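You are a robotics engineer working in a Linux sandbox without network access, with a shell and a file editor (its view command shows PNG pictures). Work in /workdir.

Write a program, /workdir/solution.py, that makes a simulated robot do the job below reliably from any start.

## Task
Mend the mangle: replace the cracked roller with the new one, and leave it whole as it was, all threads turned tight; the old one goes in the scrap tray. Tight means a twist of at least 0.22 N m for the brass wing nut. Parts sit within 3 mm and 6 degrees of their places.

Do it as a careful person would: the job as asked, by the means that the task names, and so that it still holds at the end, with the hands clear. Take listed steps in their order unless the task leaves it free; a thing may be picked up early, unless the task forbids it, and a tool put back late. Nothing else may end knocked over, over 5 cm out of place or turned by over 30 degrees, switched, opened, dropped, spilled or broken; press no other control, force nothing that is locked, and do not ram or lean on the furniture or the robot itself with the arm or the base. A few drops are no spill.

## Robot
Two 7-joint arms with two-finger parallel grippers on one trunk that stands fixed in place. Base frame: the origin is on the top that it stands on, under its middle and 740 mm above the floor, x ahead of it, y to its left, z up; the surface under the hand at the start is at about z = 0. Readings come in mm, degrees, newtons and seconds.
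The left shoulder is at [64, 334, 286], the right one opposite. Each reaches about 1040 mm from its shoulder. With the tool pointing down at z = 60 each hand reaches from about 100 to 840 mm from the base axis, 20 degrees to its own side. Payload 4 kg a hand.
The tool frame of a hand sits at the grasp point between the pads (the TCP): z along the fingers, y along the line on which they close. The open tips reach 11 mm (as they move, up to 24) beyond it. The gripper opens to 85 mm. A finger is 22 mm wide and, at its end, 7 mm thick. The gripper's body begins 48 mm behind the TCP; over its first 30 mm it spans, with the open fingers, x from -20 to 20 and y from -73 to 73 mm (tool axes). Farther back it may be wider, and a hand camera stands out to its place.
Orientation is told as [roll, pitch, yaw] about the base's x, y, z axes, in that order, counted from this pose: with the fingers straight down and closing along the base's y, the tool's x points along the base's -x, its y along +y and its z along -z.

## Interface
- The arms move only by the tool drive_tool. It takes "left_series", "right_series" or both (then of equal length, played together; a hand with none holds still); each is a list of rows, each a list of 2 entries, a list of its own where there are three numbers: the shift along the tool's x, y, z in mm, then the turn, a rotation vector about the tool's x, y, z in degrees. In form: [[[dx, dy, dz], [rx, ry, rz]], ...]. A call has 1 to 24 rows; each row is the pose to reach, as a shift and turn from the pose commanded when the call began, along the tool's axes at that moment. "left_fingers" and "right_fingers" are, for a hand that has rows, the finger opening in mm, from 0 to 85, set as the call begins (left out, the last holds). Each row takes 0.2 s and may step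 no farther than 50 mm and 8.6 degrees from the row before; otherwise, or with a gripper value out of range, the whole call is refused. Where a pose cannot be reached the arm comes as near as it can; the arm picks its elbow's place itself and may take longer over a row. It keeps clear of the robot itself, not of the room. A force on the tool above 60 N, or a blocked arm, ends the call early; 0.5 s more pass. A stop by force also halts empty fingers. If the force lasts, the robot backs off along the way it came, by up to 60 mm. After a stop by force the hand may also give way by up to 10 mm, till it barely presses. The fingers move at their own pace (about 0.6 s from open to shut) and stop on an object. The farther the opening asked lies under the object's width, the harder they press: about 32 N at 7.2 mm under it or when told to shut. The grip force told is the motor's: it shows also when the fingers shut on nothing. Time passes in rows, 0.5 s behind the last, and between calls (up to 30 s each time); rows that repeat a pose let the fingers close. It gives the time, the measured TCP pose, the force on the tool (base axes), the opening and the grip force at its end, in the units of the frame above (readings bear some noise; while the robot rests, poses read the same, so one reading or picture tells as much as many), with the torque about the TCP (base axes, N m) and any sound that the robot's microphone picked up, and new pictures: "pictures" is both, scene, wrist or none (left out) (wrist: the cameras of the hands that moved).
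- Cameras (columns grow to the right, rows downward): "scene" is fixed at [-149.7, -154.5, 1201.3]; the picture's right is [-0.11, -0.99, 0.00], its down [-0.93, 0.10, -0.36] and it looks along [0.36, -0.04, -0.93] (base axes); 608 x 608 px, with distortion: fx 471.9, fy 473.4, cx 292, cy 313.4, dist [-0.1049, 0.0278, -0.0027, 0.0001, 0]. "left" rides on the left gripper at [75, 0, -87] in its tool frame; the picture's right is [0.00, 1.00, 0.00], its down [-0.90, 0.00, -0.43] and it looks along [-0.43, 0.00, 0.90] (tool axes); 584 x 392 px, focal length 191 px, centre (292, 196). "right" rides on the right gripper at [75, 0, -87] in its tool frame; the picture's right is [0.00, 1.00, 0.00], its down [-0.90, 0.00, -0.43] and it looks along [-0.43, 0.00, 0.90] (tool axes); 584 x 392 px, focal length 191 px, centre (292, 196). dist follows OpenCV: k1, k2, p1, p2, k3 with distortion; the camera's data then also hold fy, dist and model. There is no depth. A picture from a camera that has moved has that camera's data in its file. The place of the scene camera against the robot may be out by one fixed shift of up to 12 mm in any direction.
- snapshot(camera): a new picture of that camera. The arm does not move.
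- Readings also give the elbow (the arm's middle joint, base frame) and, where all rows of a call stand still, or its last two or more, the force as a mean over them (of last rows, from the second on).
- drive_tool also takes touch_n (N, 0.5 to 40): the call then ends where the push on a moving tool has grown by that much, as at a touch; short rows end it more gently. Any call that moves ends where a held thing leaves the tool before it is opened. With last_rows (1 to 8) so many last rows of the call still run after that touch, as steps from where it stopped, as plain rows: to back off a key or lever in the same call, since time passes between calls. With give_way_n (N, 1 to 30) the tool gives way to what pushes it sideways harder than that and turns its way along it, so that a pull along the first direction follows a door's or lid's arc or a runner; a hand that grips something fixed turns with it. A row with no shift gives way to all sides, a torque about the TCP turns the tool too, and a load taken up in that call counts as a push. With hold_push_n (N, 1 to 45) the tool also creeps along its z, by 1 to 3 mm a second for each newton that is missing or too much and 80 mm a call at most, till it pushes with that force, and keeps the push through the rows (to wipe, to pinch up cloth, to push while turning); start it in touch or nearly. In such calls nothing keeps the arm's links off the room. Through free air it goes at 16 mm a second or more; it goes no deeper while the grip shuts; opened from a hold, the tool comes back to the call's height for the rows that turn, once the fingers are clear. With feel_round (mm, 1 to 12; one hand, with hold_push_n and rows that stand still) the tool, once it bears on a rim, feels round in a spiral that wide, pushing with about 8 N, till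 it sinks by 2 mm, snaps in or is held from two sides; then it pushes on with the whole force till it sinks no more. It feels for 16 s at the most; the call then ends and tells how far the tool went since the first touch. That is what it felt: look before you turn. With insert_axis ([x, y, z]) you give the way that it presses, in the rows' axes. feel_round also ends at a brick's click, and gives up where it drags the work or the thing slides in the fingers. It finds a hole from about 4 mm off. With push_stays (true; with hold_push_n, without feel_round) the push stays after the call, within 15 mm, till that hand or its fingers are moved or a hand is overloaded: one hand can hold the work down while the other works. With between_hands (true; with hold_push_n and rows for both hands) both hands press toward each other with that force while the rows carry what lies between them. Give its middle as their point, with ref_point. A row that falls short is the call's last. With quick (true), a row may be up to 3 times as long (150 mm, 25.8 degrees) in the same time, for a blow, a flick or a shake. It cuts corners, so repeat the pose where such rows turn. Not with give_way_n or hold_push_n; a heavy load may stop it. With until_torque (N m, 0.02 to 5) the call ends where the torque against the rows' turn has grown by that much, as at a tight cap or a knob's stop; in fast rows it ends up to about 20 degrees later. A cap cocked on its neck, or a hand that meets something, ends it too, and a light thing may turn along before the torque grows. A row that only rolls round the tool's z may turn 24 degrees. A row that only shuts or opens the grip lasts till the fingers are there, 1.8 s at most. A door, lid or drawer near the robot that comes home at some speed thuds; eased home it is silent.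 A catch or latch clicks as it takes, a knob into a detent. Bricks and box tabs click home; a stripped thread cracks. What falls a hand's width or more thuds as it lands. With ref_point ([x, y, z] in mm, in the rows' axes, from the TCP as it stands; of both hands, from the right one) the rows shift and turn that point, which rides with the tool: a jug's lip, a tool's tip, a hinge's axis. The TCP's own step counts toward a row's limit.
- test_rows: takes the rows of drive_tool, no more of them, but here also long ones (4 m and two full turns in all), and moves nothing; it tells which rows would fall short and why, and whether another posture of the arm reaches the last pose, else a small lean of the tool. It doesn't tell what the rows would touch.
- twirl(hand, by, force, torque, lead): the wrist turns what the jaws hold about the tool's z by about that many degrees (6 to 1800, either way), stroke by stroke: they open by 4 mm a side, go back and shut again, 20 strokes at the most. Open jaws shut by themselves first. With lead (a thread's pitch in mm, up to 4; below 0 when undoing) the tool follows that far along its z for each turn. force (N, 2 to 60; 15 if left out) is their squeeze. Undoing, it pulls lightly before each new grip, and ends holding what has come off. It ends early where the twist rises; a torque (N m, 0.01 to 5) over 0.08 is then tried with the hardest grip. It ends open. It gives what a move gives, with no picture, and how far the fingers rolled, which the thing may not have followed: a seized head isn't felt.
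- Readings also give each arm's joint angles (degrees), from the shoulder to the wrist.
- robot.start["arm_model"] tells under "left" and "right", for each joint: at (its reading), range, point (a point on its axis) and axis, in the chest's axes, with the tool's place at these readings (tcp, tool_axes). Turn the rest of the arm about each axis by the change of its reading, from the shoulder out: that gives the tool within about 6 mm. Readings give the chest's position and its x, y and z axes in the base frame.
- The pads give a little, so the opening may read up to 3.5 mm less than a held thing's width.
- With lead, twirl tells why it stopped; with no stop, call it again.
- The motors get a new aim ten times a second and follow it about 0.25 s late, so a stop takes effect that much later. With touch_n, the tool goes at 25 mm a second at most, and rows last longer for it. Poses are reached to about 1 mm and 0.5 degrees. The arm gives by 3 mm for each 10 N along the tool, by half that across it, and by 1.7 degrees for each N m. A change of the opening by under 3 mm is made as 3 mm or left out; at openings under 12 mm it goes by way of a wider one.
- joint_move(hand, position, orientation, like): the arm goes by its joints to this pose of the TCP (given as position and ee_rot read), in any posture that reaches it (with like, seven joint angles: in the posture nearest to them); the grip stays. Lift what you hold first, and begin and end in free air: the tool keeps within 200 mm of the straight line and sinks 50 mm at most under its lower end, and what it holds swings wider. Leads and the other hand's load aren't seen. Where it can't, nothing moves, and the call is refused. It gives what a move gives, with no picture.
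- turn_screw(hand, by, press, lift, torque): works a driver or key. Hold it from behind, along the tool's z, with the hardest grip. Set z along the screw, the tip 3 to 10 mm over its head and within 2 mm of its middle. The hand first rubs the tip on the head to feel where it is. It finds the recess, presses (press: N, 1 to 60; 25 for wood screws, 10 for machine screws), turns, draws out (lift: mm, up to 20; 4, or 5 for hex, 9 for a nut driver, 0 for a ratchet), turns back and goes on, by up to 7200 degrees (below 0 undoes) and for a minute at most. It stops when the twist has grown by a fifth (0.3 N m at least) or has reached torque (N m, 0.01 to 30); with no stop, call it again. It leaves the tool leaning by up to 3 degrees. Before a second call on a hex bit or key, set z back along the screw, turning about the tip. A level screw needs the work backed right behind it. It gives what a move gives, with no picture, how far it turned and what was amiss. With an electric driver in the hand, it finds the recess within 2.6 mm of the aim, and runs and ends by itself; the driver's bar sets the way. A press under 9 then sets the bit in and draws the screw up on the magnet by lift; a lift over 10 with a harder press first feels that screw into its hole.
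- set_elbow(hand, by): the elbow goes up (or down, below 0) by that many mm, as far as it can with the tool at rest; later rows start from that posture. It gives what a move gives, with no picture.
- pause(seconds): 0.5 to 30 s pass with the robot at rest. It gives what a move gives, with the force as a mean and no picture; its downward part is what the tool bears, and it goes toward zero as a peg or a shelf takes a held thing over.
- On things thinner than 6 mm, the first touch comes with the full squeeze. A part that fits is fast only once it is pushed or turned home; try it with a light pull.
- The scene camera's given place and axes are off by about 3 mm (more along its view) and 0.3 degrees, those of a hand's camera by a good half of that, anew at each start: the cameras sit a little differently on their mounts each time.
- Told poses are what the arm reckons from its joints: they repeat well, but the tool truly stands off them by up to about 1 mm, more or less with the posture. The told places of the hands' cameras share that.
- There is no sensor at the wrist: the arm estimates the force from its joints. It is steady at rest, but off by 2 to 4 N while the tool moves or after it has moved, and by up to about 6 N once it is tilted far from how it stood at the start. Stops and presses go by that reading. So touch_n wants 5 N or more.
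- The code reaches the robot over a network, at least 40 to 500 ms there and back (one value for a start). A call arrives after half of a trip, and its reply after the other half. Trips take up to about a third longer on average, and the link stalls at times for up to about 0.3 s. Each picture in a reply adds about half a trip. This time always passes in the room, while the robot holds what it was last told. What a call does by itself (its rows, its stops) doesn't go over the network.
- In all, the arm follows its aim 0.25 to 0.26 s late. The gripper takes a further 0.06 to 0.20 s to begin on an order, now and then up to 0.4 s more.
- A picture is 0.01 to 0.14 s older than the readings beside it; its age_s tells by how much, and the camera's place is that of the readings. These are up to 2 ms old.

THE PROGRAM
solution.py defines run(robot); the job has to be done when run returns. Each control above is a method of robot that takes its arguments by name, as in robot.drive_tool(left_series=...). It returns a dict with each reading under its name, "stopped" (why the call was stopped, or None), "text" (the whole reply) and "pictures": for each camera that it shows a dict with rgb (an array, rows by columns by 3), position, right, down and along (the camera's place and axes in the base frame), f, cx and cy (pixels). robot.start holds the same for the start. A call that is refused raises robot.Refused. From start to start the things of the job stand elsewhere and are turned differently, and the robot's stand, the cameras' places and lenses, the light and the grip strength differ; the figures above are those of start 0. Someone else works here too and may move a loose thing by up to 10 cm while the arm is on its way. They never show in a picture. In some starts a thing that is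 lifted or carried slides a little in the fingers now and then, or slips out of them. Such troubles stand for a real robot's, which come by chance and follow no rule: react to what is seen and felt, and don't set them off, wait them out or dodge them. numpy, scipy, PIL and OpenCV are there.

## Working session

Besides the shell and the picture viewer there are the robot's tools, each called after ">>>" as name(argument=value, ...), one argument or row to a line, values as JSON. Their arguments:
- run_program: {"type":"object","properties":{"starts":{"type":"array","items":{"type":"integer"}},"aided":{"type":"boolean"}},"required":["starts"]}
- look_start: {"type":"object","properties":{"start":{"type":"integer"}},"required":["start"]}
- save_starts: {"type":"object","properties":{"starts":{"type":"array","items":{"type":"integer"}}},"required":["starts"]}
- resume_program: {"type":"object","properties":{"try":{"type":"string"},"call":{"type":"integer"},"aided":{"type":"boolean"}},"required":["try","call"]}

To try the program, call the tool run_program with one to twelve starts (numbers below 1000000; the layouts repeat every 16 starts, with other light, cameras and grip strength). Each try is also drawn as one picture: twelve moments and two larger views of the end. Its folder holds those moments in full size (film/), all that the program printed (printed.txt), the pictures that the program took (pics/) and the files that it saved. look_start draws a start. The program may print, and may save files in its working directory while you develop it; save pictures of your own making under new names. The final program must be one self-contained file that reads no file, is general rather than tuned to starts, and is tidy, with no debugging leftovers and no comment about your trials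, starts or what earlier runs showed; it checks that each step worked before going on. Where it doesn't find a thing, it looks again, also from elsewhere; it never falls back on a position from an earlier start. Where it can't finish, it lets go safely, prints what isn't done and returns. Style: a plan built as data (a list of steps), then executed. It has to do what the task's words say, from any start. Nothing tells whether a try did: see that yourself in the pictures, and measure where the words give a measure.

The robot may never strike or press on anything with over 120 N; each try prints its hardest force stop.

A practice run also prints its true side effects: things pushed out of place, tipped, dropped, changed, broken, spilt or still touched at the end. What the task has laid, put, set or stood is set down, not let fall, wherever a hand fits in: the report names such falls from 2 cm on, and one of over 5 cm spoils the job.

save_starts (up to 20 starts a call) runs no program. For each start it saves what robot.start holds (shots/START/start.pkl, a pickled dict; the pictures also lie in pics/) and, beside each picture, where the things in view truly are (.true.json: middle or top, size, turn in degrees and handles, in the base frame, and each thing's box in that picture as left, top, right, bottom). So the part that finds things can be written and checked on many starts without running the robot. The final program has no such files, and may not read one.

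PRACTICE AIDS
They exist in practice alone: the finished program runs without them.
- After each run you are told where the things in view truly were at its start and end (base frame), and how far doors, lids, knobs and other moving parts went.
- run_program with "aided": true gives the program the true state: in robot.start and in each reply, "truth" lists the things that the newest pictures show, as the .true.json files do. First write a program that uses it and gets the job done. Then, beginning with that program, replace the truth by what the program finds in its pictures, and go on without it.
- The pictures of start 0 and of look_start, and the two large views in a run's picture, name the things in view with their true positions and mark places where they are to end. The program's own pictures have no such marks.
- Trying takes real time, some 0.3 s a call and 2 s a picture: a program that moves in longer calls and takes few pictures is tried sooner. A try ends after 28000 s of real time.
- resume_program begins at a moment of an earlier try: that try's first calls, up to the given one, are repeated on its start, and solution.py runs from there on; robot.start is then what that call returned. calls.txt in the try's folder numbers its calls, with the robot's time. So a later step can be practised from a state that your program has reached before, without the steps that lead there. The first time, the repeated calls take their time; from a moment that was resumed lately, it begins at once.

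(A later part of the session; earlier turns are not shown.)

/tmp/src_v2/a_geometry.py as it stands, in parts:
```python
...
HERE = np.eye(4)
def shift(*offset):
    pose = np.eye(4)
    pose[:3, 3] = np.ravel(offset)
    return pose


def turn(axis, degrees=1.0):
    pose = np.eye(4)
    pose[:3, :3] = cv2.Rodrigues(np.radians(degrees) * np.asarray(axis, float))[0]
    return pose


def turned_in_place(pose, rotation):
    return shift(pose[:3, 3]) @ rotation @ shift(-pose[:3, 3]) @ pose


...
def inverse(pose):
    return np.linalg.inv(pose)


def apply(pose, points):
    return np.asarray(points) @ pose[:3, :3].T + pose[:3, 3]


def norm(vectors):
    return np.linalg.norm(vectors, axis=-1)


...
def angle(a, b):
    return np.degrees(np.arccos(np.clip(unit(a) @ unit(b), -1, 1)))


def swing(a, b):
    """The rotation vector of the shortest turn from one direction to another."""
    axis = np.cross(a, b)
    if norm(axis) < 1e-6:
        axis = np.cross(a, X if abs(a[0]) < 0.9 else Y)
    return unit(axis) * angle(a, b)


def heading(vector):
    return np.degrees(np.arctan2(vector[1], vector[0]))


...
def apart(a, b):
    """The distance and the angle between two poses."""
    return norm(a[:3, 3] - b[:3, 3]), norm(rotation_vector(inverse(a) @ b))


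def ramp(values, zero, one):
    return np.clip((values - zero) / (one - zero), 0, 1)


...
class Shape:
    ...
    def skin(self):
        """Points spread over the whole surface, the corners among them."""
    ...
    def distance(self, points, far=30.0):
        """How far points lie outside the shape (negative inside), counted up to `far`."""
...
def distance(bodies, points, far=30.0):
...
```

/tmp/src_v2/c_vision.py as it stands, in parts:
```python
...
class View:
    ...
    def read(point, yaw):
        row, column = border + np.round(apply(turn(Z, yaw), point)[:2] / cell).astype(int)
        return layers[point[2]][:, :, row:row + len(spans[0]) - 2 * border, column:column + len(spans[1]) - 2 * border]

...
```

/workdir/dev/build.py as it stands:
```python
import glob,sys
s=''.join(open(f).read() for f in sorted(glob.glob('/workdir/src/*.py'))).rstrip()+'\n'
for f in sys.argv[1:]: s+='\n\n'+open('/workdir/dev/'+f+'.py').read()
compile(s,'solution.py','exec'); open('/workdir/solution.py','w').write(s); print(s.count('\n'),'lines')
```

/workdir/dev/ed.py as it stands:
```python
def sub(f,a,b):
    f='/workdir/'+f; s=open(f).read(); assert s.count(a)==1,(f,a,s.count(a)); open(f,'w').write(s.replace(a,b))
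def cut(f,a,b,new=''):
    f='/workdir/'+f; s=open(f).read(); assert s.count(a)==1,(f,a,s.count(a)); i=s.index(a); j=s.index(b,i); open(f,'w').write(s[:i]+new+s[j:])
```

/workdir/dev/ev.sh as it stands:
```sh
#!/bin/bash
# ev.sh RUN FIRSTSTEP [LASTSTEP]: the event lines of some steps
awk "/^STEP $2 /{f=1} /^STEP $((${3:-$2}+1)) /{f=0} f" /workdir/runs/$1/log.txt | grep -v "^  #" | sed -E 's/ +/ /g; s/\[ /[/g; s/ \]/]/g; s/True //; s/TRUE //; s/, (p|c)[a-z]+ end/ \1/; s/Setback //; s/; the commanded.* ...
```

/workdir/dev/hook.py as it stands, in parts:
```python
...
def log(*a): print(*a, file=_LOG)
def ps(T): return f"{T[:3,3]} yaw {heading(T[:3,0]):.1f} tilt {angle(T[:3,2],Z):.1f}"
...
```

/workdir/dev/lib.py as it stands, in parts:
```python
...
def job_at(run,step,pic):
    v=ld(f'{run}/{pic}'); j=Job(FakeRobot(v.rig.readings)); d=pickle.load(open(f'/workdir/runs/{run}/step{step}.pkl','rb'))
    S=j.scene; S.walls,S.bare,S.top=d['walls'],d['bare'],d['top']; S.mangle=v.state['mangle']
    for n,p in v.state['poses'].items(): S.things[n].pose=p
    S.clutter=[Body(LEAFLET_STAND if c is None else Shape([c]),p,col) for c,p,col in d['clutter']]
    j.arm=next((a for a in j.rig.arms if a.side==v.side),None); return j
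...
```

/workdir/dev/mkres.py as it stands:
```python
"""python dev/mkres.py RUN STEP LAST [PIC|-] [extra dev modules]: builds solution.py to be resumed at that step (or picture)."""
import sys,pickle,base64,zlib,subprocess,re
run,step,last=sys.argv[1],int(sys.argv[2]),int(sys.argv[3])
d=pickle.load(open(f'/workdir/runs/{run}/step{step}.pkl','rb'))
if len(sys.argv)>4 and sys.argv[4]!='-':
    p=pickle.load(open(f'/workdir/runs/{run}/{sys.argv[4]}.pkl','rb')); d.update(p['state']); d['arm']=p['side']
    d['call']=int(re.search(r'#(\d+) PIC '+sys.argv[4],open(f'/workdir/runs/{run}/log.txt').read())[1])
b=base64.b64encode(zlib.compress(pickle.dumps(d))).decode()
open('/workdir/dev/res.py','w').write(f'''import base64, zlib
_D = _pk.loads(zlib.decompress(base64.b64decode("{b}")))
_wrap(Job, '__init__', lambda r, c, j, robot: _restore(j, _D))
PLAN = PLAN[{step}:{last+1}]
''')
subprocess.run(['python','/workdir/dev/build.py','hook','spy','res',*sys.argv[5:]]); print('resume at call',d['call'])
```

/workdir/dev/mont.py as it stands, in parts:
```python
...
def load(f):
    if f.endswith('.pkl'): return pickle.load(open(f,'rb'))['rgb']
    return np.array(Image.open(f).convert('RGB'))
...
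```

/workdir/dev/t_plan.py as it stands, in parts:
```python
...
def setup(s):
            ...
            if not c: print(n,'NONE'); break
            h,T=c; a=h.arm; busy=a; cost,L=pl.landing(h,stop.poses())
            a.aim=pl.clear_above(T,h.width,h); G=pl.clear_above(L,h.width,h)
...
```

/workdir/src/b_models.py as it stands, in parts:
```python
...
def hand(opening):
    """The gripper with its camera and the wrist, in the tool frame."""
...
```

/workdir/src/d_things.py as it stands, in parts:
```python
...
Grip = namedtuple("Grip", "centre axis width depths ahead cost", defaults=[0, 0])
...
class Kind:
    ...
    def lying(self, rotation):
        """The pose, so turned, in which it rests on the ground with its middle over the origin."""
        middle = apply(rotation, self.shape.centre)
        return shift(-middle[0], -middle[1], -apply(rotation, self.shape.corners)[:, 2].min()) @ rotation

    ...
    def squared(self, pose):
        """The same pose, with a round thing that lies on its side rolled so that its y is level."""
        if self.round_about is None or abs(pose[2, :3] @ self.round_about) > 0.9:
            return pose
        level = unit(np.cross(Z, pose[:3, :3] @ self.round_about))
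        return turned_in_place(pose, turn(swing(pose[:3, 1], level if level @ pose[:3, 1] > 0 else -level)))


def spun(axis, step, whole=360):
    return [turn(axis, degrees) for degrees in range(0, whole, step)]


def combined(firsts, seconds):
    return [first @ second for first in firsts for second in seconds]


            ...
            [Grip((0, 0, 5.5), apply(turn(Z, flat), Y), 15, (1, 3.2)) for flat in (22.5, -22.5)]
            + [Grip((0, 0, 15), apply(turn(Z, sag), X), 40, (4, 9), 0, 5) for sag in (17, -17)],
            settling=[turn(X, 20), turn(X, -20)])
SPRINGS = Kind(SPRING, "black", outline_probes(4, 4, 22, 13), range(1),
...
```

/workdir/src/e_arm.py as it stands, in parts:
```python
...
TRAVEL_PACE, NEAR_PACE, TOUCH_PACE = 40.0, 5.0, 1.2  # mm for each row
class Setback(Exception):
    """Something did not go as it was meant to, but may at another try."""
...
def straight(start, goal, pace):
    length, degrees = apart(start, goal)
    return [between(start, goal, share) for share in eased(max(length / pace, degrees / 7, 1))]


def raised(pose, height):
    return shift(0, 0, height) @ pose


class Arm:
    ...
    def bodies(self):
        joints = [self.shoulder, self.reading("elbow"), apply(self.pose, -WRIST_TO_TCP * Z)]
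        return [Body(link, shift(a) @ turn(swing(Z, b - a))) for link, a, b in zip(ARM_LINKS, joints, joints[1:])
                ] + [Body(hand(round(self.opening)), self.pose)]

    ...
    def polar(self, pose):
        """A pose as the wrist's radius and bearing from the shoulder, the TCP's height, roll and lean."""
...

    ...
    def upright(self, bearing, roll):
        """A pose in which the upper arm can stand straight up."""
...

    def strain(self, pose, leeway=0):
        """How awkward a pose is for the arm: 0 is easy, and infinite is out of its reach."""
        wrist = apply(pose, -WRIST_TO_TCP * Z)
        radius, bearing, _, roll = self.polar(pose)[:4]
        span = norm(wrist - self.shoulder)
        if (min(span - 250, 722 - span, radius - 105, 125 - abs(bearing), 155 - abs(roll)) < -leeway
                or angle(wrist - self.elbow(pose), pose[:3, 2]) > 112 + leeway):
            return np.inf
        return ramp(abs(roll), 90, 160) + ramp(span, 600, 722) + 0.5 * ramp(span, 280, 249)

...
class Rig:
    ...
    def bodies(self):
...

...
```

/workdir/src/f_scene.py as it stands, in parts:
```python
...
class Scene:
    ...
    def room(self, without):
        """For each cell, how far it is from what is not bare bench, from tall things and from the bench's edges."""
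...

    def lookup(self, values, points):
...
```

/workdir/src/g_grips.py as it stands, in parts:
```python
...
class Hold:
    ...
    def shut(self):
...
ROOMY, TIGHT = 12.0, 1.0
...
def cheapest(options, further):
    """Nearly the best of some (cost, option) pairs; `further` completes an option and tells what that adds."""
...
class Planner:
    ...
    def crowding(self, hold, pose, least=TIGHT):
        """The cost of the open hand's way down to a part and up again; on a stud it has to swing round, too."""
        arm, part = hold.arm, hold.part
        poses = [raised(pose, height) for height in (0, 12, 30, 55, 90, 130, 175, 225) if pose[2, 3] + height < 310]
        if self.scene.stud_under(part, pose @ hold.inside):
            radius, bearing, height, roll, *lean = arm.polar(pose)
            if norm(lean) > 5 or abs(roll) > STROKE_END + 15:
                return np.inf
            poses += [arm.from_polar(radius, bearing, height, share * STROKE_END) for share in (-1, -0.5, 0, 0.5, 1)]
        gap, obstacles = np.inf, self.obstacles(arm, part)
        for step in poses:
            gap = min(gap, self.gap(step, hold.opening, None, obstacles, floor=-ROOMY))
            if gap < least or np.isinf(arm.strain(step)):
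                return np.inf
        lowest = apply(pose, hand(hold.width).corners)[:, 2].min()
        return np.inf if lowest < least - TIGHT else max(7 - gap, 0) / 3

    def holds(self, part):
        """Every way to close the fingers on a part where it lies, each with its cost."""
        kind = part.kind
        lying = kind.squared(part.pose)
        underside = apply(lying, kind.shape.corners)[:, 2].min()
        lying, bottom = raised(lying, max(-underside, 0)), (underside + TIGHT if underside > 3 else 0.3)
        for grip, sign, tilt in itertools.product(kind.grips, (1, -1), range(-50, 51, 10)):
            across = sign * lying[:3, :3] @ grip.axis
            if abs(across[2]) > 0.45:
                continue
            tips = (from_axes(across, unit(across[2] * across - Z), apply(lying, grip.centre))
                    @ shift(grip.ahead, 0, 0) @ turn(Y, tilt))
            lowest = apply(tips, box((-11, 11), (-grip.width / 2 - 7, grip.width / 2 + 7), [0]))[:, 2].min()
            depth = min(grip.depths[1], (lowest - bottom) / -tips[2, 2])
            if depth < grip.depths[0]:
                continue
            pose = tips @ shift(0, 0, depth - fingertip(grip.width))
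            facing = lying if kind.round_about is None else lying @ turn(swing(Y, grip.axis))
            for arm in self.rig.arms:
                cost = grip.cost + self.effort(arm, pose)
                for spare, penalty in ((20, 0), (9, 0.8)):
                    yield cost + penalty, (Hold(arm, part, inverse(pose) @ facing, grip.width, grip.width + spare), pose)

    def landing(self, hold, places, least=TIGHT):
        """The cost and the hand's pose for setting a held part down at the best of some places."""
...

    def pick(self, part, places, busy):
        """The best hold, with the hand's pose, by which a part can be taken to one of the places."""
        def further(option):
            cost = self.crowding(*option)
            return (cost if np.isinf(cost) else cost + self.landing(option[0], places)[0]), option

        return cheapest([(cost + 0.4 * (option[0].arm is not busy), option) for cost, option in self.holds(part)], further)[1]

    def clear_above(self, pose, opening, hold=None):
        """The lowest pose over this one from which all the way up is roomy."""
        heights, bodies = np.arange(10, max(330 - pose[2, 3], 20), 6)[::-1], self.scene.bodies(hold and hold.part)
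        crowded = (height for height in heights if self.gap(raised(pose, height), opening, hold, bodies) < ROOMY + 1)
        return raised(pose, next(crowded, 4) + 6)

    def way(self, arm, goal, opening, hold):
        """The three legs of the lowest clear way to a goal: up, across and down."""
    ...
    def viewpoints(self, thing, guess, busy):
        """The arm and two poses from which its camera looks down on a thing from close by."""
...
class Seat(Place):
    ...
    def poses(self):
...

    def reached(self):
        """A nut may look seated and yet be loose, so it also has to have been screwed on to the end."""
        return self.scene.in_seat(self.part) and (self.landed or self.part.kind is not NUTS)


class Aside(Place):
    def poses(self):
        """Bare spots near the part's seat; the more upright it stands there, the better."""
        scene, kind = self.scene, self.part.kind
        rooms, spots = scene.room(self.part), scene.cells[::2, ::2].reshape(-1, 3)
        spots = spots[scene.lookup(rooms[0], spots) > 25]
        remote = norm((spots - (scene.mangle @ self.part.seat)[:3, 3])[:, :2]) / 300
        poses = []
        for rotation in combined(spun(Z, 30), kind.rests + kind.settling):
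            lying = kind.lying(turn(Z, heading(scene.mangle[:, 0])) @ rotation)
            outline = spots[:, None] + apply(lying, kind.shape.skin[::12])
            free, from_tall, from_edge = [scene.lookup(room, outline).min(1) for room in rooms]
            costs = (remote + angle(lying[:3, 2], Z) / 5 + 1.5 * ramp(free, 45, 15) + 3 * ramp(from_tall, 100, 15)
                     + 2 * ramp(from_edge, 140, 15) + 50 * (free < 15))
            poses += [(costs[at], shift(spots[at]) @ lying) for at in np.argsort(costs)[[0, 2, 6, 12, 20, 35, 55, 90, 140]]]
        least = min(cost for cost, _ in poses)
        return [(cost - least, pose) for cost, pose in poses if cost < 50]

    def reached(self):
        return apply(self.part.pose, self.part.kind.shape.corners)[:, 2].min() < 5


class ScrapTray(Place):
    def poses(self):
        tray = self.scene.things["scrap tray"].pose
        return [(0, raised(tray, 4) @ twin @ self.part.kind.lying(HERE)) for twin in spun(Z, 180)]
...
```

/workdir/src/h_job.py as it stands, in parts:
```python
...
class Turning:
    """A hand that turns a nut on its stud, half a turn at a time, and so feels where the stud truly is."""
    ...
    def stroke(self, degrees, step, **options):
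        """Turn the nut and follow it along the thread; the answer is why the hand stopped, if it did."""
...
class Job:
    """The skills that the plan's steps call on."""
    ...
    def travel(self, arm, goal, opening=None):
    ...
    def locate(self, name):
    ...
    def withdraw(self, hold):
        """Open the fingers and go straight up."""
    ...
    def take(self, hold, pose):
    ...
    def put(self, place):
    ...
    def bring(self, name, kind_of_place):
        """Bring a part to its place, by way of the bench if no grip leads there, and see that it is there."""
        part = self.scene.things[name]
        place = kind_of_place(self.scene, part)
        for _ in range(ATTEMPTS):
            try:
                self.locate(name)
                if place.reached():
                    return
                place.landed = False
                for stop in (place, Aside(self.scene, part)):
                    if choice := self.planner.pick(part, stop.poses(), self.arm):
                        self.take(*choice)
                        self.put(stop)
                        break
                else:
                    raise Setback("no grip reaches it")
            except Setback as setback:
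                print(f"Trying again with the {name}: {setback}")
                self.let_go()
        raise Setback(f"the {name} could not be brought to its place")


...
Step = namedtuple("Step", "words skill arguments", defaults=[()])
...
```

>>> resume_program(
  try="014_start15",
  call=204,
  aided=true,
)

```text
start 15: the program ran to its end; ended at 472 s after 35 calls; force stops 0; side effects: none; picture: runs/015_start15/film.png
truly, at the start (base frame, mm): new roller middle [255.0, 98.0, 28.0], turned -23.0 degrees; pressure bar middle [245.0, -200.0, 186.0], turned -90.0 degrees; bearing block middle [245.0, -69.0, 137.0], turned 90.0 degrees; bearing block middle [245.0, -330.0, 137.0], turned -90.0 degrees; brass wing nut middle [245.0, -59.0, 204.0], turned -90.0 degrees; brass wing nut middle [245.0, -341.0, 204.0], turned -90.0 degrees; cracked roller middle [245.0, -200.0, 126.0], turned -90.0 degrees; mangle scrap top [170.0, -560.0, 4.0], turned -90.0 degrees; mangle leaflet middle [499.0, 200.0, 133.0], turned -90.0 degrees; table mangle crank middle [245.0, -232.0, 74.0], turned to 0.0 degrees (shut 0.0, open 360.0)
truly, at the end (base frame, mm): new roller middle [255.0, 98.0, 28.0], turned -23.0 degrees; pressure bar middle [231.0, -730.0, 8.0], turned 180.0 degrees; bearing block middle [245.0, -69.0, 137.0], turned 90.0 degrees; coil spring middle [431.0, -230.0, 15.0], turned -92.0 degrees; bearing block middle [245.0, -330.0, 137.0], turned -90.0 degrees; coil spring middle [245.0, -341.0, 163.0], turned -90.0 degrees; brass wing nut middle [440.0, -130.0, 11.0], turned -30.0 degrees; cracked roller middle [245.0, -200.0, 126.0], turned -90.0 degrees; mangle scrap top [170.0, -560.0, 4.0], turned -90.0 degrees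; table mangle crank middle [245.0, -232.0, 74.0], turned to 0.0 degrees (shut 0.0, open 360.0); scrubbing brush middle [540.0, -620.0, 21.0], turned -75.0 degrees; scrap tray middle [170.0, -560.0, 14.0], turned -90.0 degrees
truly, parts that move: table mangle crank turns from 0 (shut) to 360 (open) degrees: 0 at the start, 0 to 0 on the way, 0 at the end
The mangle is mended.
```

```bash
cd /workdir && head -22 runs/015_start15/log.txt | sed -E 's/ F\[.* q\[/ q[/; s/drive //' | cut -c1-230; tail -n +204 runs/015_start15/calls.txt | head -8; wc -l runs/015_start15/calls.txt
```

```text
STEP 6 take off the spring, plain end #204 t415.0 cpu1
  #205 r cross<travel<inspect n7 t417.9 p[161.2,-689.7,247.9] r[0.1,0.4,89.9] q[51,-52,76,106,51,91,-72] ez548 
  #206 test right cross<travel<inspect right hand would fall short: row 22, 23, 24 (row 22: joint 1 at its end (1 is at the shoulder); short by 14.0 mm and 1.0 degrees; another posture of the arm reaches the last pose)
  #207 test right cross<unwind<travel every row is in reach
  #208 r cross<unwind<travel n24 t423.8 p[196.8,-47.8,398.2] r[0.3,0.1,-116.1] q[163,-20,74,92,20,94,-25] ez683 
  #209 test right cross<unwind<travel every row is in reach
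  #210 r cross<unwind<travel n1 t424.8 p[183.2,-41.5,400.0] r[0.0,0.3,-113.0] q[162,-17,74,91,17,93,-21] ez690 
  #211 set_e r unwind<unwind<travel n0 t426.4 p[182.8,-41.8,399.9] r[-0.1,0.2,-113.1] q[144,-6,71,91,6,90,-6] ez705 
  #212 joint r unwind<unwind<travel n0 t430.7 p[181.2,-41.1,398.1] r[-0.1,0.1,-112.9] q[96,-1,29,91,0,90,0] ez707 
  #213 test right cross<travel<inspect every row is in reach
  #214 r cross<travel<inspect n14 t434.5 p[200.7,4.6,196.4] r[-0.1,0.3,149.8] q[96,17,36,112,-12,55,-84] ez688 
  #215 PIC v001 right picture<look<inspect
  #216 test right cross<travel<inspect every row is in reach
  #217 r cross<travel<inspect n3 t436.2 p[194.2,-66.5,196.9] r[0.0,-0.1,149.8] q[96,7,38,123,-6,52,-86] ez703 
  #218 PIC v002 right picture<look<inspect
ID spring, plain end True q0.63 max0.63 n1 [244.2 -59.  163. ] yaw 90.1 tilt 0.0 TRUE err [-0.8 -0.   0. ] yaw -90.0 tilt 0
TAKE spring, plain end right w21 [244.2 -59.  181.8] polar [327.9  55.8 181.8  34.3   0.   -0. ] #218
  #219 test right cross<travel<take every row is in reach
  #220 r cross<travel<take n17 t441.2 p[245.0,-58.5,214.9] r[-0.2,-0.4,-89.6] q[96,12,48,116,-10,57,47] ez697 
  #221 r take<bring<skill n8 t443.5 p[244.5,-58.7,181.8] r[0.1,0.1,-89.7] q[93,15,46,120,-14,51,51] ez692 
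  #222 r fingers<shut<take n1 t444.8 p[244.5,-58.7,181.7] r[0.1,0.1,-89.7] q[93,15,46,120,-14,51,51] ez692 
  #223 r take<bring<skill n17 t448.8 p[244.2,-59.0,258.2] r[0.1,0.1,-89.7] q[97,7,46,111,-5,64,42] ez703 
204 415.0 s snapshot
205 417.9 s drive_tool
206 418.1 s test_rows
207 418.4 s test_rows
208 423.8 s drive_tool
209 424.0 s test_rows
210 424.8 s drive_tool
211 426.4 s set_elbow
239 runs/015_start15/calls.txt
```

```bash
cd /workdir && cat > dev/brk.py <<'E'
def _brk(j):
    for name, sign in (("wing nut, plain end", 1), ("wing nut, crank end", -1)):
        part = j.scene.things[name]; j.locate(name)
        hold, pose = j.planner.pick(part, Aside(j.scene, part).poses(), j.arm); arm = hold.arm
        j.travel(arm, j.planner.clear_above(pose, hold.opening), hold.opening)
        arm.run(straight(arm.aim, pose, NEAR_PACE), touch_n=10); t = Turning(hold, part.pose); hold.shut(); r0 = t.roll; L = [t.idle_torques[0], t.torque]
        for i in range(14):
            t.stroke(2 * sign, 1); L.append(t.torque)
        log('BRK', name, sign, np.round(L, 2).tolist(), t.roll - r0); j.withdraw(hold)
PLAN = PLAN + [Step('brk', _brk)]
E
python dev/mkres.py 014_start8 18 19 v103 brk
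```

```text
1809 lines
resume at call 549
```

>>> resume_program(
  try="014_start8",
  call=549,
  aided=true,
)

```text
start 8: the program ran to its end; ended at 1229 s after 50 calls; force stops 0; side effects: none; picture: runs/016_start8/film.png
truly, at the start (base frame, mm): new roller middle [209.0, -36.0, 23.0], turned -173.0 degrees; pressure bar middle [195.0, -250.0, 186.0], turned -90.0 degrees; bearing block middle [195.0, -119.0, 137.0], turned 90.0 degrees; coil spring middle [195.0, -109.0, 163.0], turned -90.0 degrees; bearing block middle [195.0, -380.0, 137.0], turned -90.0 degrees; brass wing nut middle [195.0, -109.0, 204.0], turned -90.0 degrees; brass wing nut middle [195.0, -391.0, 204.0], turned -90.0 degrees; cracked roller middle [195.0, -250.0, 126.0], turned -90.0 degrees; mangle scrap top [120.0, -610.0, 4.0], turned -90.0 degrees; mangle leaflet middle [415.0, 220.0, 133.0], turned -89.0 degrees; table mangle crank middle [195.0, -282.0, 74.0], turned to 0.0 degrees (shut 0.0, open 360.0)
truly, at the end (base frame, mm): new roller middle [195.0, -248.0, 126.0], turned -90.0 degrees; pressure bar middle [195.0, -249.0, 186.0], turned -90.0 degrees; bearing block middle [195.0, -119.0, 137.0], turned 90.0 degrees; coil spring middle [195.0, -109.0, 163.0], turned -16.0 degrees; bearing block middle [196.0, -381.0, 137.0], turned -90.0 degrees; brass wing nut middle [380.0, -130.0, 11.0], turned -90.0 degrees; brass wing nut middle [330.0, -487.0, 8.0], turned -108.0 degrees; cracked roller middle [123.0, -609.0, 26.0], turned 180.0 degrees; mangle scrap top [120.0, -610.0, 4.0], turned -90.0 degrees; mangle leaflet middle [415.0, 220.0, 133.0], turned -89.0 degrees; table mangle crank middle [195.0, -282.0, 74.0], turned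 to 0.0 degrees (shut 0.0, open 360.0)
truly, parts that move: table mangle crank turns from 0 (shut) to 360 (open) degrees: 0 at the start, 0 to 0 on the way, 0 at the end
Trying again with the wing nut, crank end: no grip reaches it
Trying again with the wing nut, crank end: no grip reaches it
Trying again with the wing nut, crank end: no grip reaches it
Trying again with the wing nut, crank end: no grip reaches it
Trying again with the wing nut, crank end: no grip reaches it
Trying again with the wing nut, crank end: no grip reaches it
Trying again with the wing nut, crank end: no grip reaches it
Trying again with the wing nut, crank end: no grip reaches it
Stopped: the wing nut, crank end could not be brought to its place. Not done: refit the wing nut, crank end; refit the wing nut, plain end; brk
```

```bash
cd /workdir && cat > /tmp/a.py <<'E'
import sys; sys.path.insert(0,'/workdir/dev')
from lib import *
j=job_at('014_start8',18,'v103'); S=j.scene; pl=j.planner; t=S.things['wing nut, crank end']; print(t.pose)
for c,(h,T) in pl.holds(t):
    if h.arm.side=='right': print(round(c,1),h.width,h.opening,T[:3,3],h.arm.polar(T),pl.crowding(h,T), pl.landing(h,Aside(S,t).poses())[0])
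E
python /tmp/a.py
```

```text
[[   0.28   -0.08   -0.96  339.52]
 [   0.91   -0.29    0.29 -487.89]
 [  -0.3    -0.95   -0.      6.28]
 [   0.      0.      0.      1.  ]]
inf 40 60 [ 319.28 -481.61   24.97] [ 198.5   -37.     24.97 -159.97    6.59  -18.89] inf 5.553979564546065
inf 40 49 [ 319.28 -481.61   24.97] [ 198.5   -37.     24.97 -159.97    6.59  -18.89] inf 5.553979564546065
inf 40 60 [ 322.48 -482.59   24.12] [ 251.23  -32.67   24.12 -164.33    2.44   -9.7 ] inf 8.73815533994867
inf 40 49 [ 322.48 -482.59   24.12] [ 251.23  -32.67   24.12 -164.33    2.44   -9.7 ] inf 8.73815533994867
inf 40 60 [ 325.2  -483.43   22.54] [ 306.02  -29.81   22.54 -167.21   -0.27   -0.06] inf 9.544995504909194
inf 40 49 [ 325.2  -483.43   22.54] [ 306.02  -29.81   22.54 -167.21   -0.27   -0.06] inf 9.544995504909194
inf 40 60 [ 327.92 -484.26   24.12] [ 361.34  -27.83   24.12 -169.21   -2.14    9.77] inf inf
inf 40 49 [ 327.92 -484.26   24.12] [ 361.34  -27.83   24.12 -169.21   -2.14    9.77] inf inf
inf 40 60 [ 331.11 -485.23   24.97] [ 415.86  -26.41   24.97 -170.66   -3.52   19.69] inf inf
inf 40 49 [ 331.11 -485.23   24.97] [ 415.86  -26.41   24.97 -170.66   -3.52   19.69] inf inf
6.0 40 60 [ 331.11 -485.23   24.97] [415.86 -26.41  24.97   9.34  -3.52  19.69] 0.0 inf
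6.8 40 49 [ 331.11 -485.23   24.97] [415.86 -26.41  24.97   9.34  -3.52  19.69] 0.0 inf
5.5 40 60 [ 327.92 -484.26   24.12] [361.34 -27.83  24.12  10.79  -2.14   9.77] 0.0 inf
6.3 40 49 [ 327.92 -484.26   24.12] [361.34 -27.83  24.12  10.79  -2.14   9.77] 0.0 inf
5.0 40 60 [ 325.2  -483.43   22.54] [306.02 -29.81  22.54  12.79  -0.27  -0.06] 0.0 inf
5.8 40 49 [ 325.2  -483.43   22.54] [306.02 -29.81  22.54  12.79  -0.27  -0.06] 0.0 inf
5.9 40 60 [ 322.48 -482.59   24.12] [251.23 -32.67  24.12  15.67   2.44  -9.7 ] 0.0 inf
6.7 40 49 [ 322.48 -482.59   24.12] [251.23 -32.67  24.12  15.67   2.44  -9.7 ] 0.0 inf
inf 40 60 [ 319.28 -481.61   24.97] [198.5  -37.    24.97  20.03   6.59 -18.89] inf 7.847357892984069
inf 40 49 [ 319.28 -481.61   24.97] [198.5  -37.    24.97  20.03   6.59 -18.89] inf 7.847357892984069
```

```bash
cd /workdir && python - <<'E'
exec(open('/workdir/dev/ed.py').read())
f='src/e_arm.py'
sub(f,"125 - abs(bearing), 155 - abs(roll))","125 - abs(bearing))")
sub(f,"return ramp(abs(roll), 90, 160) + ramp(span","return np.interp(abs(roll), [90, 155, 180], [0, 1, 5]) + ramp(span")
f='src/g_grips.py'
sub(f,"""        lowest = apply(pose, hand(hold.width).corners)[:, 2].min()
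        return np.inf if lowest < least - TIGHT else max(7 - gap, 0) / 3
""","""        return max(7 - gap, 0) / 3
""")
sub(f,"""        arm, part = hold.arm, hold.part
        poses = [raised(pose, height) for height in (0, 12""","""        arm, part, corners = hold.arm, hold.part, hand(hold.opening).corners
        if np.any(apply(pose, corners)[:, 2] < np.where(corners[:, 2] > 0, -3, 6) + least):
            return np.inf
        poses = [raised(pose, height) for height in (0, 12""")
E
cat > dev/fuzz.py <<'E'
"""python dev/fuzz.py SEED N [name]: plans the recovery of randomly fallen parts."""
import sys; sys.path.insert(0,'/workdir/dev')
from t_plan import *
def plan_to(S,pl,part,P,busy,n=4):
    out=[]
    for _ in range(n):
        vp=pl.viewpoints(part,part.pose,busy)
        if not vp: return out+['NOVIEW']
        c,stop=pl.route(part,P(S,part),vp[0]) if hasattr(pl,'route') else next(((c,stop) for stop in (P(S,part),Aside(S,part)) if (c:=pl.pick(part,stop.poses(),vp[0]))),(None,None))
        if not c: return out+['NOGRIP']
        h,T=c; a=busy=h.arm; cost,L=pl.landing(h,stop.poses())
        a.aim=pl.clear_above(T,h.width,h); G=pl.clear_above(L,h.width,h)
        try: pl.way(a,G,h.width,h)
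        except Setback: return out+['NOWAY']
        out.append(f"{a.side[0]}{h.width}:{angle(T[:3,2],-Z):.0f}>{angle(L[:3,2],-Z):.0f}")
        part.pose=L@h.inside; a.aim=G
        if isinstance(stop,Aside) and part.kind.settling and 5<angle(part.pose[:3,2],Z)<60: part.pose=shift(*part.pose[:2,3],0)@turn(Z,heading(part.pose[:,0]))@part.kind.lying(HERE)
        if isinstance(stop,P): return out
    return out+['LOOP']
def states(s):
    f=f'/tmp/states{s}.pkl'
    if not os.path.exists(f):
        rig,S,pl=setup(s); L=[]
        for st in PLAN[:-2]:
            if st.skill is Job.bring:
                n,P=st.arguments
                if P is not Aside: L.append((n,P.__name__,{k:t.pose for k,t in S.things.items()}))
                plan_to(S,pl,S.things[n],P,None)
        pickle.dump(L,open(f,'wb'))
    return pickle.load(open(f,'rb'))
def case(i,key=''):
    rng=np.random.default_rng(i); s=int(rng.choice([0,1,2,3,4,5,7,8,9,11,14,15])); L=[x for x in states(s) if key in x[0]]; n,P,poses=L[rng.integers(len(L))]
    rig,S,pl=setup(s)
    for k,p in poses.items(): S.things[k].pose=p
    part=S.things[n]; a,b=part.pose[:3,3],(S.mangle@part.seat)[:3,3]; moved=rng.random()<.4
    for _ in range(2000):
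        if moved: c=a+rng.uniform(40,100)*turn(Z,rng.uniform(0,360))[:3,0]; r=0; R=turn(Z,heading(part.pose[:,0])+rng.uniform(-30,30))
        else: c=a+(b-a)*rng.random()+rng.normal(0,50,3); r=rng.integers(len(part.kind.rests)); R=turn(Z,rng.uniform(0,360))@part.kind.rests[r]
        T=shift(c[0],c[1],0)@part.kind.lying(R); pts=apply(T,part.kind.shape.skin)
        if distance(S.bodies(part)+S.trunk,pts).min()>(8 if moved else 1) and S.lookup(S.top,pts).all(): break
    else: return None
    part.pose=T; return s,S,pl,part,globals()[P],moved,r
if __name__=='__main__':
    bad=0; N=int(sys.argv[2])
    for i in range(int(sys.argv[1]),int(sys.argv[1])+N):
        c=case(i,sys.argv[3] if len(sys.argv)>3 else '')
        if not c: continue
        s,S,pl,part,P,moved,r=c; T=part.pose; t=time.time(); o=plan_to(S,pl,part,P,None); bad+=o[-1].isupper()
        if o[-1].isupper() or len(o)>2 or time.time()-t>40 or len(sys.argv)>4: print(i,f'L{s}',part.name[:7],'moved' if moved else f'rest{r}',(inverse(S.mangle)@T)[:2,3].round(),T[:2,3].round(),round(heading(T[:,0])),*o,f'{time.time()-t:.0f}s',flush=True)
    print('bad',bad,'of',N)
E
(timeout 570 python dev/fuzz.py 0 60 > /tmp/o1 2>&1 &  timeout 570 python dev/fuzz.py 100 60 > /tmp/o2 2>&1; wait); cat /tmp/o1 /tmp/o2
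```

```text
4 L9 wing nu rest1 [243.  47.] [148.  44.] 64 NOGRIP 1s
8 L9 block,  rest3 [-201. -103.] [ 297. -400.] 134 r49:50>40 r32:0>0 r32:0>0 r32:0>0 LOOP 17s
24 L4 block,  rest3 [-200.  -93.] [ 337. -450.] 31 r49:0>0 r49:30>60 r32:0>0 18s
30 L1 block,  rest1 [-137. -102.] [ 296. -336.] -62 r49:10>10 r49:0>0 r49:0>0 r49:0>0 LOOP 37s
34 L0 cracked rest0 [-5. 95.] [ 151. -254.] 93 NOWAY 9s
35 L1 block,  rest4 [-128. -110.] [ 304. -327.] -153 r32:10>10 r32:0>0 r32:0>0 r32:0>0 LOOP 41s
49 L0 block,  rest2 [304. 165.] [80. 55.] -2 r49:20>70 l49:40>50 l32:10>10 14s
54 L3 block,  rest1 [-324. -249.] [ 494. -625.] 46 r49:0>0 r49:20>70 r32:0>0 14s
58 L7 block,  rest1 [ -86. -111.] [ 306. -287.] 50 r49:40>50 r32:0>0 r32:30>30 12s
bad 5 of 60
118 L4 wing nu rest2 [ -36. -101.] [ 345. -285.] -115 r40:0>0 r40:20>51 r15:0>0 12s
119 L5 wing nu rest2 [200. -50.] [ 244. -101.] -56 r40:20>20 r40:20>51 r15:0>0 12s
133 L7 wing nu rest1 [202. -58.] [253.   1.] -46 NOGRIP 1s
157 L0 block,  rest2 [-284. -206.] [ 453. -533.] -101 r32:50>40 r32:20>70 r32:0>0 34s
158 L5 wing nu rest1 [ 41. -75.] [ 269. -260.] -177 NOGRIP 1s
bad 2 of 60
```

```bash
cd /workdir && python - <<'E'
exec(open('/workdir/dev/ed.py').read())
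f='src/g_grips.py'
sub(f,'''    def holds(self, part):
        """Every way to close the fingers on a part where it lies, each with its cost."""
        kind = part.kind
        lying = kind.squared(part.pose)''','''    def holds(self, part, lying):
        """Every way to close the fingers on a part that lies so, each with its cost."""
        kind = part.kind
        lying = kind.squared(lying)''')
cut(f,"    def pick(self, part, places, busy):","    def clear_above",'''    def pick(self, place, busy):
        """The best hold, with the hand's pose, by which a part can be taken to a place."""
        part, poses = place.part, place.poses()

        def further(option):
            cost = self.crowding(*option)
            return (cost if np.isinf(cost) else cost + self.landing(option[0], poses)[0]), option

        options = [(cost + 0.4 * (hold.arm is not busy), (hold, pose)) for cost, (hold, pose) in self.holds(part, part.pose)]
        return cheapest(options, further)[1]

    def stopover(self, place):
        """Spots on the bench, the best of which let a part be taken again with a grip that suits its place."""
        part = place.part
        options = list(self.holds(part, place.poses()[0][1]))
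        suited = [cheapest([(cost, option) for cost, option in options if option[0].arm is arm],
                           lambda option: (self.crowding(*option), option[0]))[1] for arm in self.rig.arms]
        stop = Aside(self.scene, part)
        stop.spots = [(cost + min([8] + [self.landing(hold, [(0, pose @ twin) for twin in part.kind.twins])[0]
                                         for hold in suited if hold]), pose) for cost, pose in stop.spots]
        return stop

    def route(self, place, busy):
        """The next stop on a part's way to its place, with the hold and the hand's pose for taking it."""
        choice = self.pick(place, busy) or self.pick(place := self.stopover(place), busy)
        if not choice:
            raise Setback("no grip reaches it")
        return place, *choice

''')
cut(f,"class Aside(Place):","    def reached(self):\n        return apply(self.part.pose",'''class Aside(Place):
    @functools.cached_property
    def spots(self):
        """Bare spots near the part's seat: it had best stand upright, or else lie where there is room to right it."""
        scene, kind = self.scene, self.part.kind
        rooms, cells = scene.room(self.part), scene.cells[::2, ::2].reshape(-1, 3)
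        cells = cells[scene.lookup(rooms[0], cells) > 25]
        remote = norm((cells - (scene.mangle @ self.part.seat)[:3, 3])[:, :2]) / 300
        spots = []
        for rotation in combined(spun(Z, 30), kind.rests + kind.settling):
            lying = kind.lying(turn(Z, heading(scene.mangle[:, 0])) @ rotation)
            outline, lean = cells[:, None] + apply(lying, kind.shape.skin[::12]), angle(lying[:3, 2], Z)
            free, from_tall, from_edge = [scene.lookup(room, outline).min(1) for room in rooms]
            wanted = 2 if lean > 60 else 1
            costs = (remote + lean / 5 + 100 * (free < 15) + wanted * (
                1.5 * ramp(free, 45 * wanted, 15) + 3 * ramp(from_tall, 100 * wanted, 15) + 2 * ramp(from_edge, 140 * wanted, 15)))
            spots += [(costs[at], shift(cells[at]) @ lying)
                      for at in np.argsort(costs).take([0, 2, 6, 12, 22, 40, 70, 120, 200], mode="clip") if free[at] >= 15]
        return spots

    def poses(self):
        least = min((cost for cost, _ in self.spots), default=0)
        return [(cost - least, pose) for cost, pose in self.spots]

''')
f='src/d_things.py'
sub(f,"40, (4, 9), 0, 5) for sag in (17, -17)],","40, (4, 9), 0, 5) for sag in (17, -17)]\n            + [Grip((0, 0, 9), Z, 18, (4, 9), 0, 7)],")
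sub(f,"settling=[turn(X, 20), turn(X, -20)])","settling=[turn(X, lean) for lean in (15, -15, 30, -30)])")
f='src/h_job.py'
cut(f,"                for stop in (place, Aside(self.scene, part)):","            except Setback as setback:",'''                stop, hold, pose = self.planner.route(place, self.arm)
                self.take(hold, pose)
                self.put(stop)
''')
f='dev/fuzz.py'
cut(f,"        c,stop=pl.route","        a.aim=pl.clear_above(T",'''        try: stop,h,T=pl.route(P(S,part),vp[0])
        except Setback: return out+['NOGRIP']
        a=busy=h.arm; cost,L=pl.landing(h,stop.poses())
''')
f='dev/t_plan.py'
cut(f,"            for stop in (P(S,part)","a=h.arm; busy=a","            stop,h,T=pl.route(P(S,part),busy); ")
E
rm /tmp/states*.pkl
(timeout 570 python dev/fuzz.py 0 60 > /tmp/o1 2>&1 &  timeout 570 python dev/fuzz.py 100 60 > /tmp/o2 2>&1; wait); cat /tmp/o1 /tmp/o2
```

```text
4 L9 wing nu rest1 [243.  47.] [148.  44.] 64 r18:20>14 r40:20>70 r15:0>0 44s
24 L4 block,  rest3 [-200.  -93.] [ 337. -450.] 31 r49:0>0 r49:50>40 r32:0>0 15s
30 L1 block,  rest1 [-137. -102.] [ 296. -336.] -62 r49:10>10 r49:0>0 r49:0>0 r49:0>0 LOOP 36s
34 L0 cracked rest0 [-5. 95.] [ 151. -254.] 93 NOWAY 10s
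35 L1 block,  rest4 [-128. -110.] [ 304. -327.] -153 r32:10>10 r32:20>70 r32:0>0 19s
49 L0 block,  rest2 [304. 165.] [80. 55.] -2 r49:20>70 r49:20>70 r32:0>0 16s
54 L3 block,  rest1 [-259. -216.] [ 460. -560.] 46 r22:0>0 r49:30>60 r32:0>0 15s
bad 2 of 60
118 L4 wing nu rest2 [ -36. -101.] [ 345. -285.] -115 r40:0>0 r40:20>70 r15:0>0 33s
119 L5 wing nu rest2 [200. -50.] [ 244. -101.] -56 r18:20>20 r40:20>70 r15:0>0 35s
133 L7 wing nu rest1 [202. -58.] [253.   1.] -46 NOGRIP 17s
158 L5 wing nu rest1 [ 41. -75.] [ 269. -260.] -177 r18:20>14 r40:20>70 r15:0>0 31s
bad 1 of 60
```

```bash
cd /workdir && cat > /tmp/a.py <<'E'
import sys; sys.path.insert(0,'/workdir/dev')
from fuzz import *
s,S,pl,t,P,m,r=case(30)
print(plan_to(S,pl,t,P,None,2),ps(t.pose))
st=pl.stopover(P(S,t)); L=st.poses()
print(sorted({(round(c),round(angle(p[:3,2],Z))) for c,p in L})[:14])
for c,(h,T) in pl.holds(t,t.pose):
    if h.arm.side=='right' and h.opening==69: print(round(c,1),T[:3,3],h.arm.polar(T).round(),pl.crowding(h,T), pl.landing(h,L)[0])
E
python /tmp/a.py
```

```text
['r49:10>10', 'r49:0>0', 'LOOP'] [ 179.31 -681.01   16.  ] yaw -180.0 tilt 90.0
[(0, 0), (1, 0), (2, 0), (3, 0), (4, 0), (6, 0), (7, 0), (8, 0), (9, 0), (24, 90), (25, 90), (26, 90), (27, 90), (28, 90)]
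4.5 [ 190.01 -681.28   25.47] [602. -78.  25. -12.  11.  49.] inf 31.936798769952446
4.0 [ 190.01 -679.47   27.28] [563. -77.  27. -13.   9.  39.] inf 30.367249256625648
3.5 [ 190.   -677.36   28.75] [518. -75.  29. -14.   8.  29.] inf 29.522299455605424
3.0 [ 190.   -675.04   29.84] [469. -74.  30. -16.   6.  19.] 0.0 28.22135605937901
2.5 [ 190.   -672.56   30.5 ] [417. -72.  31. -18.   3.  10.] 0.0 27.47135605937901
2.0 [ 190.   -670.     30.73] [364. -69.  31. -21.   0.  -0.] 0.0 26.72135605937901
2.5 [ 190.   -667.44   30.5 ] [312. -65.  31. -25.  -4.  -9.] 0.0 27.47135605937901
3.2 [ 190.   -664.96   29.84] [263. -60.  30. -29. -10. -17.] 0.0 28.45304442068914
inf [ 190.   -662.64   28.75] [220. -54.  29. -36. -18. -24.] inf 29.522299455605424
inf [ 189.99 -660.53   27.28] [185. -45.  27. -45. -28. -29.] inf 30.30022612565575
inf [ 189.99 -658.72   25.47] [159. -35.  25. -55. -41. -29.] inf 3.385874200699895
inf [ 189.99 -658.72   25.47] [159. -35.  25. 125. -41. -29.] inf 3.3693970162026563
inf [ 189.99 -660.53   27.28] [185. -45.  27. 135. -28. -29.] inf 4.1546224562382275
inf [ 190.   -662.64   28.75] [220. -54.  29. 144. -18. -24.] inf 5.945937689949976
4.2 [ 190.   -664.96   29.84] [263. -60.  30. 151. -10. -17.] 0.0 28.22135605937901
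3.6 [ 190.   -667.44   30.5 ] [312. -65.  31. 155.  -4.  -9.] 0.0 27.47135605937901
3.7 [ 190.   -670.     30.73] [364. -69.  31. 159.   0.  -0.] 0.0 26.72135605937901
4.6 [ 190.   -672.56   30.5 ] [417. -72.  31. 162.   3.  10.] 0.0 27.47135605937901
5.4 [ 190.   -675.04   29.84] [469. -74.  30. 164.   6.  19.] 0.0 28.45304442068914
6.2 [ 190.   -677.36   28.75] [518. -75.  29. 166.   8.  29.] inf 29.522299455605424
6.9 [ 190.01 -679.47   27.28] [563. -77.  27. 167.   9.  39.] inf 30.300226125655662
7.6 [ 190.01 -681.28   25.47] [602. -78.  25. 168.  11.  49.] inf 31.53256677708782
```

```bash
cd /workdir && python - <<'E'
exec(open('/workdir/dev/ed.py').read())
f='src/g_grips.py'
cut(f,"    def pick(self, place, busy):","    def clear_above",'''    def pick(self, part, lying, places, busy):
        """The best hold, with the hand's pose, by which a part that lies so can be taken to one of the places."""
        def further(option):
            cost = self.crowding(*option)
            return (cost if np.isinf(cost) else cost + self.landing(option[0], places)[0]), option

        options = [(cost + 0.4 * (hold.arm is not busy), (hold, pose)) for cost, (hold, pose) in self.holds(part, lying)]
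        return cheapest(options, further)[1]

    def leads_on(self, stop, pose, place):
        """Whether a part set down in this pose can be taken on to its place, or at least be set more upright."""
        if pose[2, 2] > 0.6:
            pose = turned_in_place(pose, turn(swing(pose[:3, 2], Z)))
        more_upright = [(cost, spot) for cost, spot in stop.poses() if spot[2, 2] > pose[2, 2] + 0.5]
        return any(self.pick(place.part, pose, places, None) for places in (place.poses(), more_upright))

    def route(self, place, busy):
        """A part's next stop, on the bench if no grip leads to its place, with the hold and the hand's pose."""
        part, stop = place.part, Aside(self.scene, place.part)
        if choice := self.pick(part, part.pose, place.poses(), busy):
            return place, *choice
        for _ in range(8):
            if not (choice := self.pick(part, part.pose, stop.poses(), busy)):
                raise Setback("no grip reaches it")
            landed = self.landing(choice[0], stop.poses())[1] @ choice[0].inside
            if self.leads_on(stop, landed, place):
                stop.spots = [(cost - 3 * np.allclose(spot, landed), spot) for cost, spot in stop.spots]
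                break
            stop.spots = [(cost + 3 * ramp(apart(spot, landed)[1], 70, 0), spot) for cost, spot in stop.spots]
        return stop, *choice

''')
E
(timeout 570 python dev/fuzz.py 0 60 > /tmp/o1 2>&1 &  timeout 570 python dev/fuzz.py 200 50 > /tmp/o2 2>&1; wait); cat /tmp/o1 /tmp/o2
sed -i 's/j.planner.pick(part, Aside/j.planner.pick(part, part.pose, Aside/' dev/brk.py;  python dev/mkres.py 014_start8 18 19 v103 brk
```

```text
4 L9 wing nu rest1 [243.  47.] [148.  44.] 64 r18:20>14 r40:20>70 r15:0>0 22s
24 L4 block,  rest3 [-200.  -93.] [ 337. -450.] 31 r49:0>0 r49:40>50 r32:0>0 16s
30 L1 block,  rest1 [-137. -102.] [ 296. -336.] -62 r49:10>10 r49:30>60 r32:30>30 26s
34 L0 cracked rest0 [-5. 95.] [ 151. -254.] 93 NOWAY 9s
35 L1 block,  rest4 [-128. -110.] [ 304. -327.] -153 r32:10>10 r32:20>70 r32:0>0 19s
49 L0 block,  rest2 [304. 165.] [80. 55.] -2 r49:20>70 r49:20>70 r32:0>0 18s
54 L3 block,  rest1 [-259. -216.] [ 460. -560.] 46 r22:0>0 r49:30>60 r32:0>0 18s
bad 1 of 60
217 L9 wing nu rest2 [-248.  -55.] [ 249. -446.] 178 r18:10>10 r40:20>70 r15:0>0 20s
245 L15 block,  rest1 [-235. -212.] [ 457. -434.] 96 r49:0>0 r49:20>70 r32:0>0 20s
bad 0 of 50
1836 lines
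resume at call 549
```

>>> resume_program(
  try="014_start8",
  call=549,
  aided=true,
)

```text
start 8: the program ran to its end; ended at 1653 s after 233 calls; force stops 0; side effects: none; picture: runs/017_start8/film.png
truly, at the start (base frame, mm): new roller middle [209.0, -36.0, 23.0], turned -173.0 degrees; pressure bar middle [195.0, -250.0, 186.0], turned -90.0 degrees; bearing block middle [195.0, -119.0, 137.0], turned 90.0 degrees; coil spring middle [195.0, -109.0, 163.0], turned -90.0 degrees; bearing block middle [195.0, -380.0, 137.0], turned -90.0 degrees; brass wing nut middle [195.0, -109.0, 204.0], turned -90.0 degrees; brass wing nut middle [195.0, -391.0, 204.0], turned -90.0 degrees; cracked roller middle [195.0, -250.0, 126.0], turned -90.0 degrees; mangle scrap top [120.0, -610.0, 4.0], turned -90.0 degrees; mangle leaflet middle [415.0, 220.0, 133.0], turned -89.0 degrees; table mangle crank middle [195.0, -282.0, 74.0], turned to 0.0 degrees (shut 0.0, open 360.0)
truly, at the end (base frame, mm): new roller middle [195.0, -248.0, 126.0], turned -90.0 degrees; pressure bar middle [195.0, -249.0, 186.0], turned -90.0 degrees; bearing block middle [195.0, -119.0, 137.0], turned 90.0 degrees; coil spring middle [195.0, -109.0, 163.0], turned -16.0 degrees; bearing block middle [196.0, -381.0, 137.0], turned -90.0 degrees; coil spring middle [196.0, -392.0, 163.0], turned 85.0 degrees; brass wing nut middle [195.0, -109.0, 204.0], turned -52.0 degrees; brass wing nut middle [195.0, -391.0, 204.0], turned 74.0 degrees; cracked roller middle [123.0, -609.0, 26.0], turned 180.0 degrees; table mangle crank middle [195.0, -282.0, 74.0], turned to 0.0 degrees (shut 0.0, open 360.0); scrap tray middle [120.0, -610.0, 14.0], turned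 -90.0 degrees; mangle leaflet middle [415.0, 220.0, 133.0], turned -89.0 degrees
truly, parts that move: table mangle crank turns from 0 (shut) to 360 (open) degrees: 0 at the start, 0 to 0 on the way, 0 at the end
Trying again with the wing nut, crank end: the fingers shut to 15 mm, not 40 mm
The mangle is mended.
```

```bash
cd /workdir && dev/ev.sh 017_start8 18 19 | cut -c1-150; grep -A7 "^TAKE" runs/017_start8/log.txt | head -8 | sed -E 's/ q\[.*\] ez[0-9]+//; s/drive //' | cut -c1-150
```

```text
STEP 18 refit the wing nut c #549 t1163.8 cpu0
ID wing nut c q0.51 max0.55 n22 [339.2 -488.1 5.6] yaw 72.2 tilt 87.9 err [-0.7 2.2 -2.] yaw -108.0 tilt 90
TAKE wing nut c right w40 [322.2 -482.9 24.7] polar [253.4 -34.6 24.7 16. 4.3 -9.2] #555
!! take: the fingers shut to 15 mm, not 40 mm
ID wing nut c q0.0 max0.57 n22 [358.4 -505.4 0.] yaw 72.8 tilt 0.0 err [-0.6 1.6 -0.5] yaw -107.0 tilt 0
TAKE wing nut c right w15 [358.4 -505.4 26.4] polar [346.1 -30.5 26.4 -99.3 0. -0.] #567
PUT wing nut c Seat #572
HOLD q0.49 slid0.51 d[0.8 -0.1 -0.3] r[0. -0. 0.4] err [0. -0. 0.2] yaw 90.0 tilt 0
STUDS [0.8 0.5]
LOWER wing nut c high -0.2 off [0.2 0.3]
TIGHT [194.9 -391.2 194.] T0.45 idle-0.04 w15.5 strokes 12
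ID wing nut c q0.4 max0.4 n22 [195.2 -391.2 194.] yaw -106.3 tilt 0.0 err [0.2 -0.2 0.5] yaw 74.0 tilt 0
STEP 19 refit the wing nut p #642 t1363.9 cpu20
ID wing nut p q0.61 max0.61 n6 [380.5 -130.8 0.] yaw 89.8 tilt 0.0 err [0.5 -0.8 -0.5] yaw -90.0 tilt 0
TAKE wing nut p right w15 [380.5 -130.8 26.4] polar [377.2 31.9 26.4 80.5 0. -0.] #650
PUT wing nut p Seat #655
HOLD q0.53 slid0.54 d[0.3 0. -0.3] r[-0. 0. -0.] err [0.5 -1.7 -0.3] yaw -60.0 tilt 0
STUDS [0.3 -0.4]
LOWER wing nut p high -0.3 off [0.8 -0.3]
TIGHT [195.4 -109.8 194.] T0.72 idle-0.07 w15.5 strokes 13
ID wing nut p q0.47 max0.47 n22 [195.5 -110.3 194.] yaw 102.1 tilt 0.0 err [0.5 -1.3 0.5] yaw -78.0 tilt 0
ID wing nut p q0.49 max0.49 n22 [195.6 -110.5 194.] yaw 102.2 tilt 0.0 err [0.6 -1.5 0.5] yaw -78.0 tilt 0
BRK wing nut p 1 [-0.08, -0.12, -0.21, -0.24, -0.43, -0.56, -0.43, -0.41, -0.34, -0.26, -0.36, -0.21, -0.21, -0.01, -0.13, -0.2] 27.91979775
ID wing nut c q0.55 max0.55 n22 [194.7 -391.5 193.8] yaw -105.8 tilt 0.0 err [-0.3 -0.5 0.3] yaw 74.0 tilt 0
BRK wing nut c -1 [0.03, 0.06, 0.28, 0.32, 0.31, 0.22, 0.28, 0.18, 0.23, 0.17, 0.17, 0.18, 0.01, 0.09, 0.09, 0.02] -27.98872194866852
TAKE wing nut, crank end right w40 [ 322.2 -482.9   24.7] polar [253.4 -34.6  24.7  16.    4.3  -9.2] #555
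  #556 test right cross<travel<take every row is in reach
  #557 r cross<travel<take n13 t1181.6 p[322.5,-483.1,76.3] r[-1.8,10.1,161.1] F[-1.2,1.8,-0.8] Tz-0.05 w60.1 g0.1 
  #558 r take<bring<skill n12 t1184.7 p[322.4,-482.8,24.1] r[-1.9,10.1,161.2] F[-1.6,0.7,-1.5] Tz0.0 w60.1 g0.1 
  #559 r fingers<shut<take n1 t1186.6 p[323.1,-481.1,27.5] r[-2.2,9.9,161.6] F[2.0,4.9,6.8] Tz-0.14 w15.3 g30.9 
  #560 r fingers<withdraw<take n1 t1188.4 p[322.6,-481.2,27.4] r[-2.1,9.9,161.5] F[0.3,1.2,-1.2] Tz-0.09 w60.3 g0.0 
  #561 r rise<withdraw<take n7 t1190.7 p[322.1,-482.4,76.2] r[-1.6,10.0,161.2] F[0.8,1.0,-2.5] Tz-0.13 w60.3 g0.2 
!! take: Setback the fingers shut to 15 mm, not 40 mm
```

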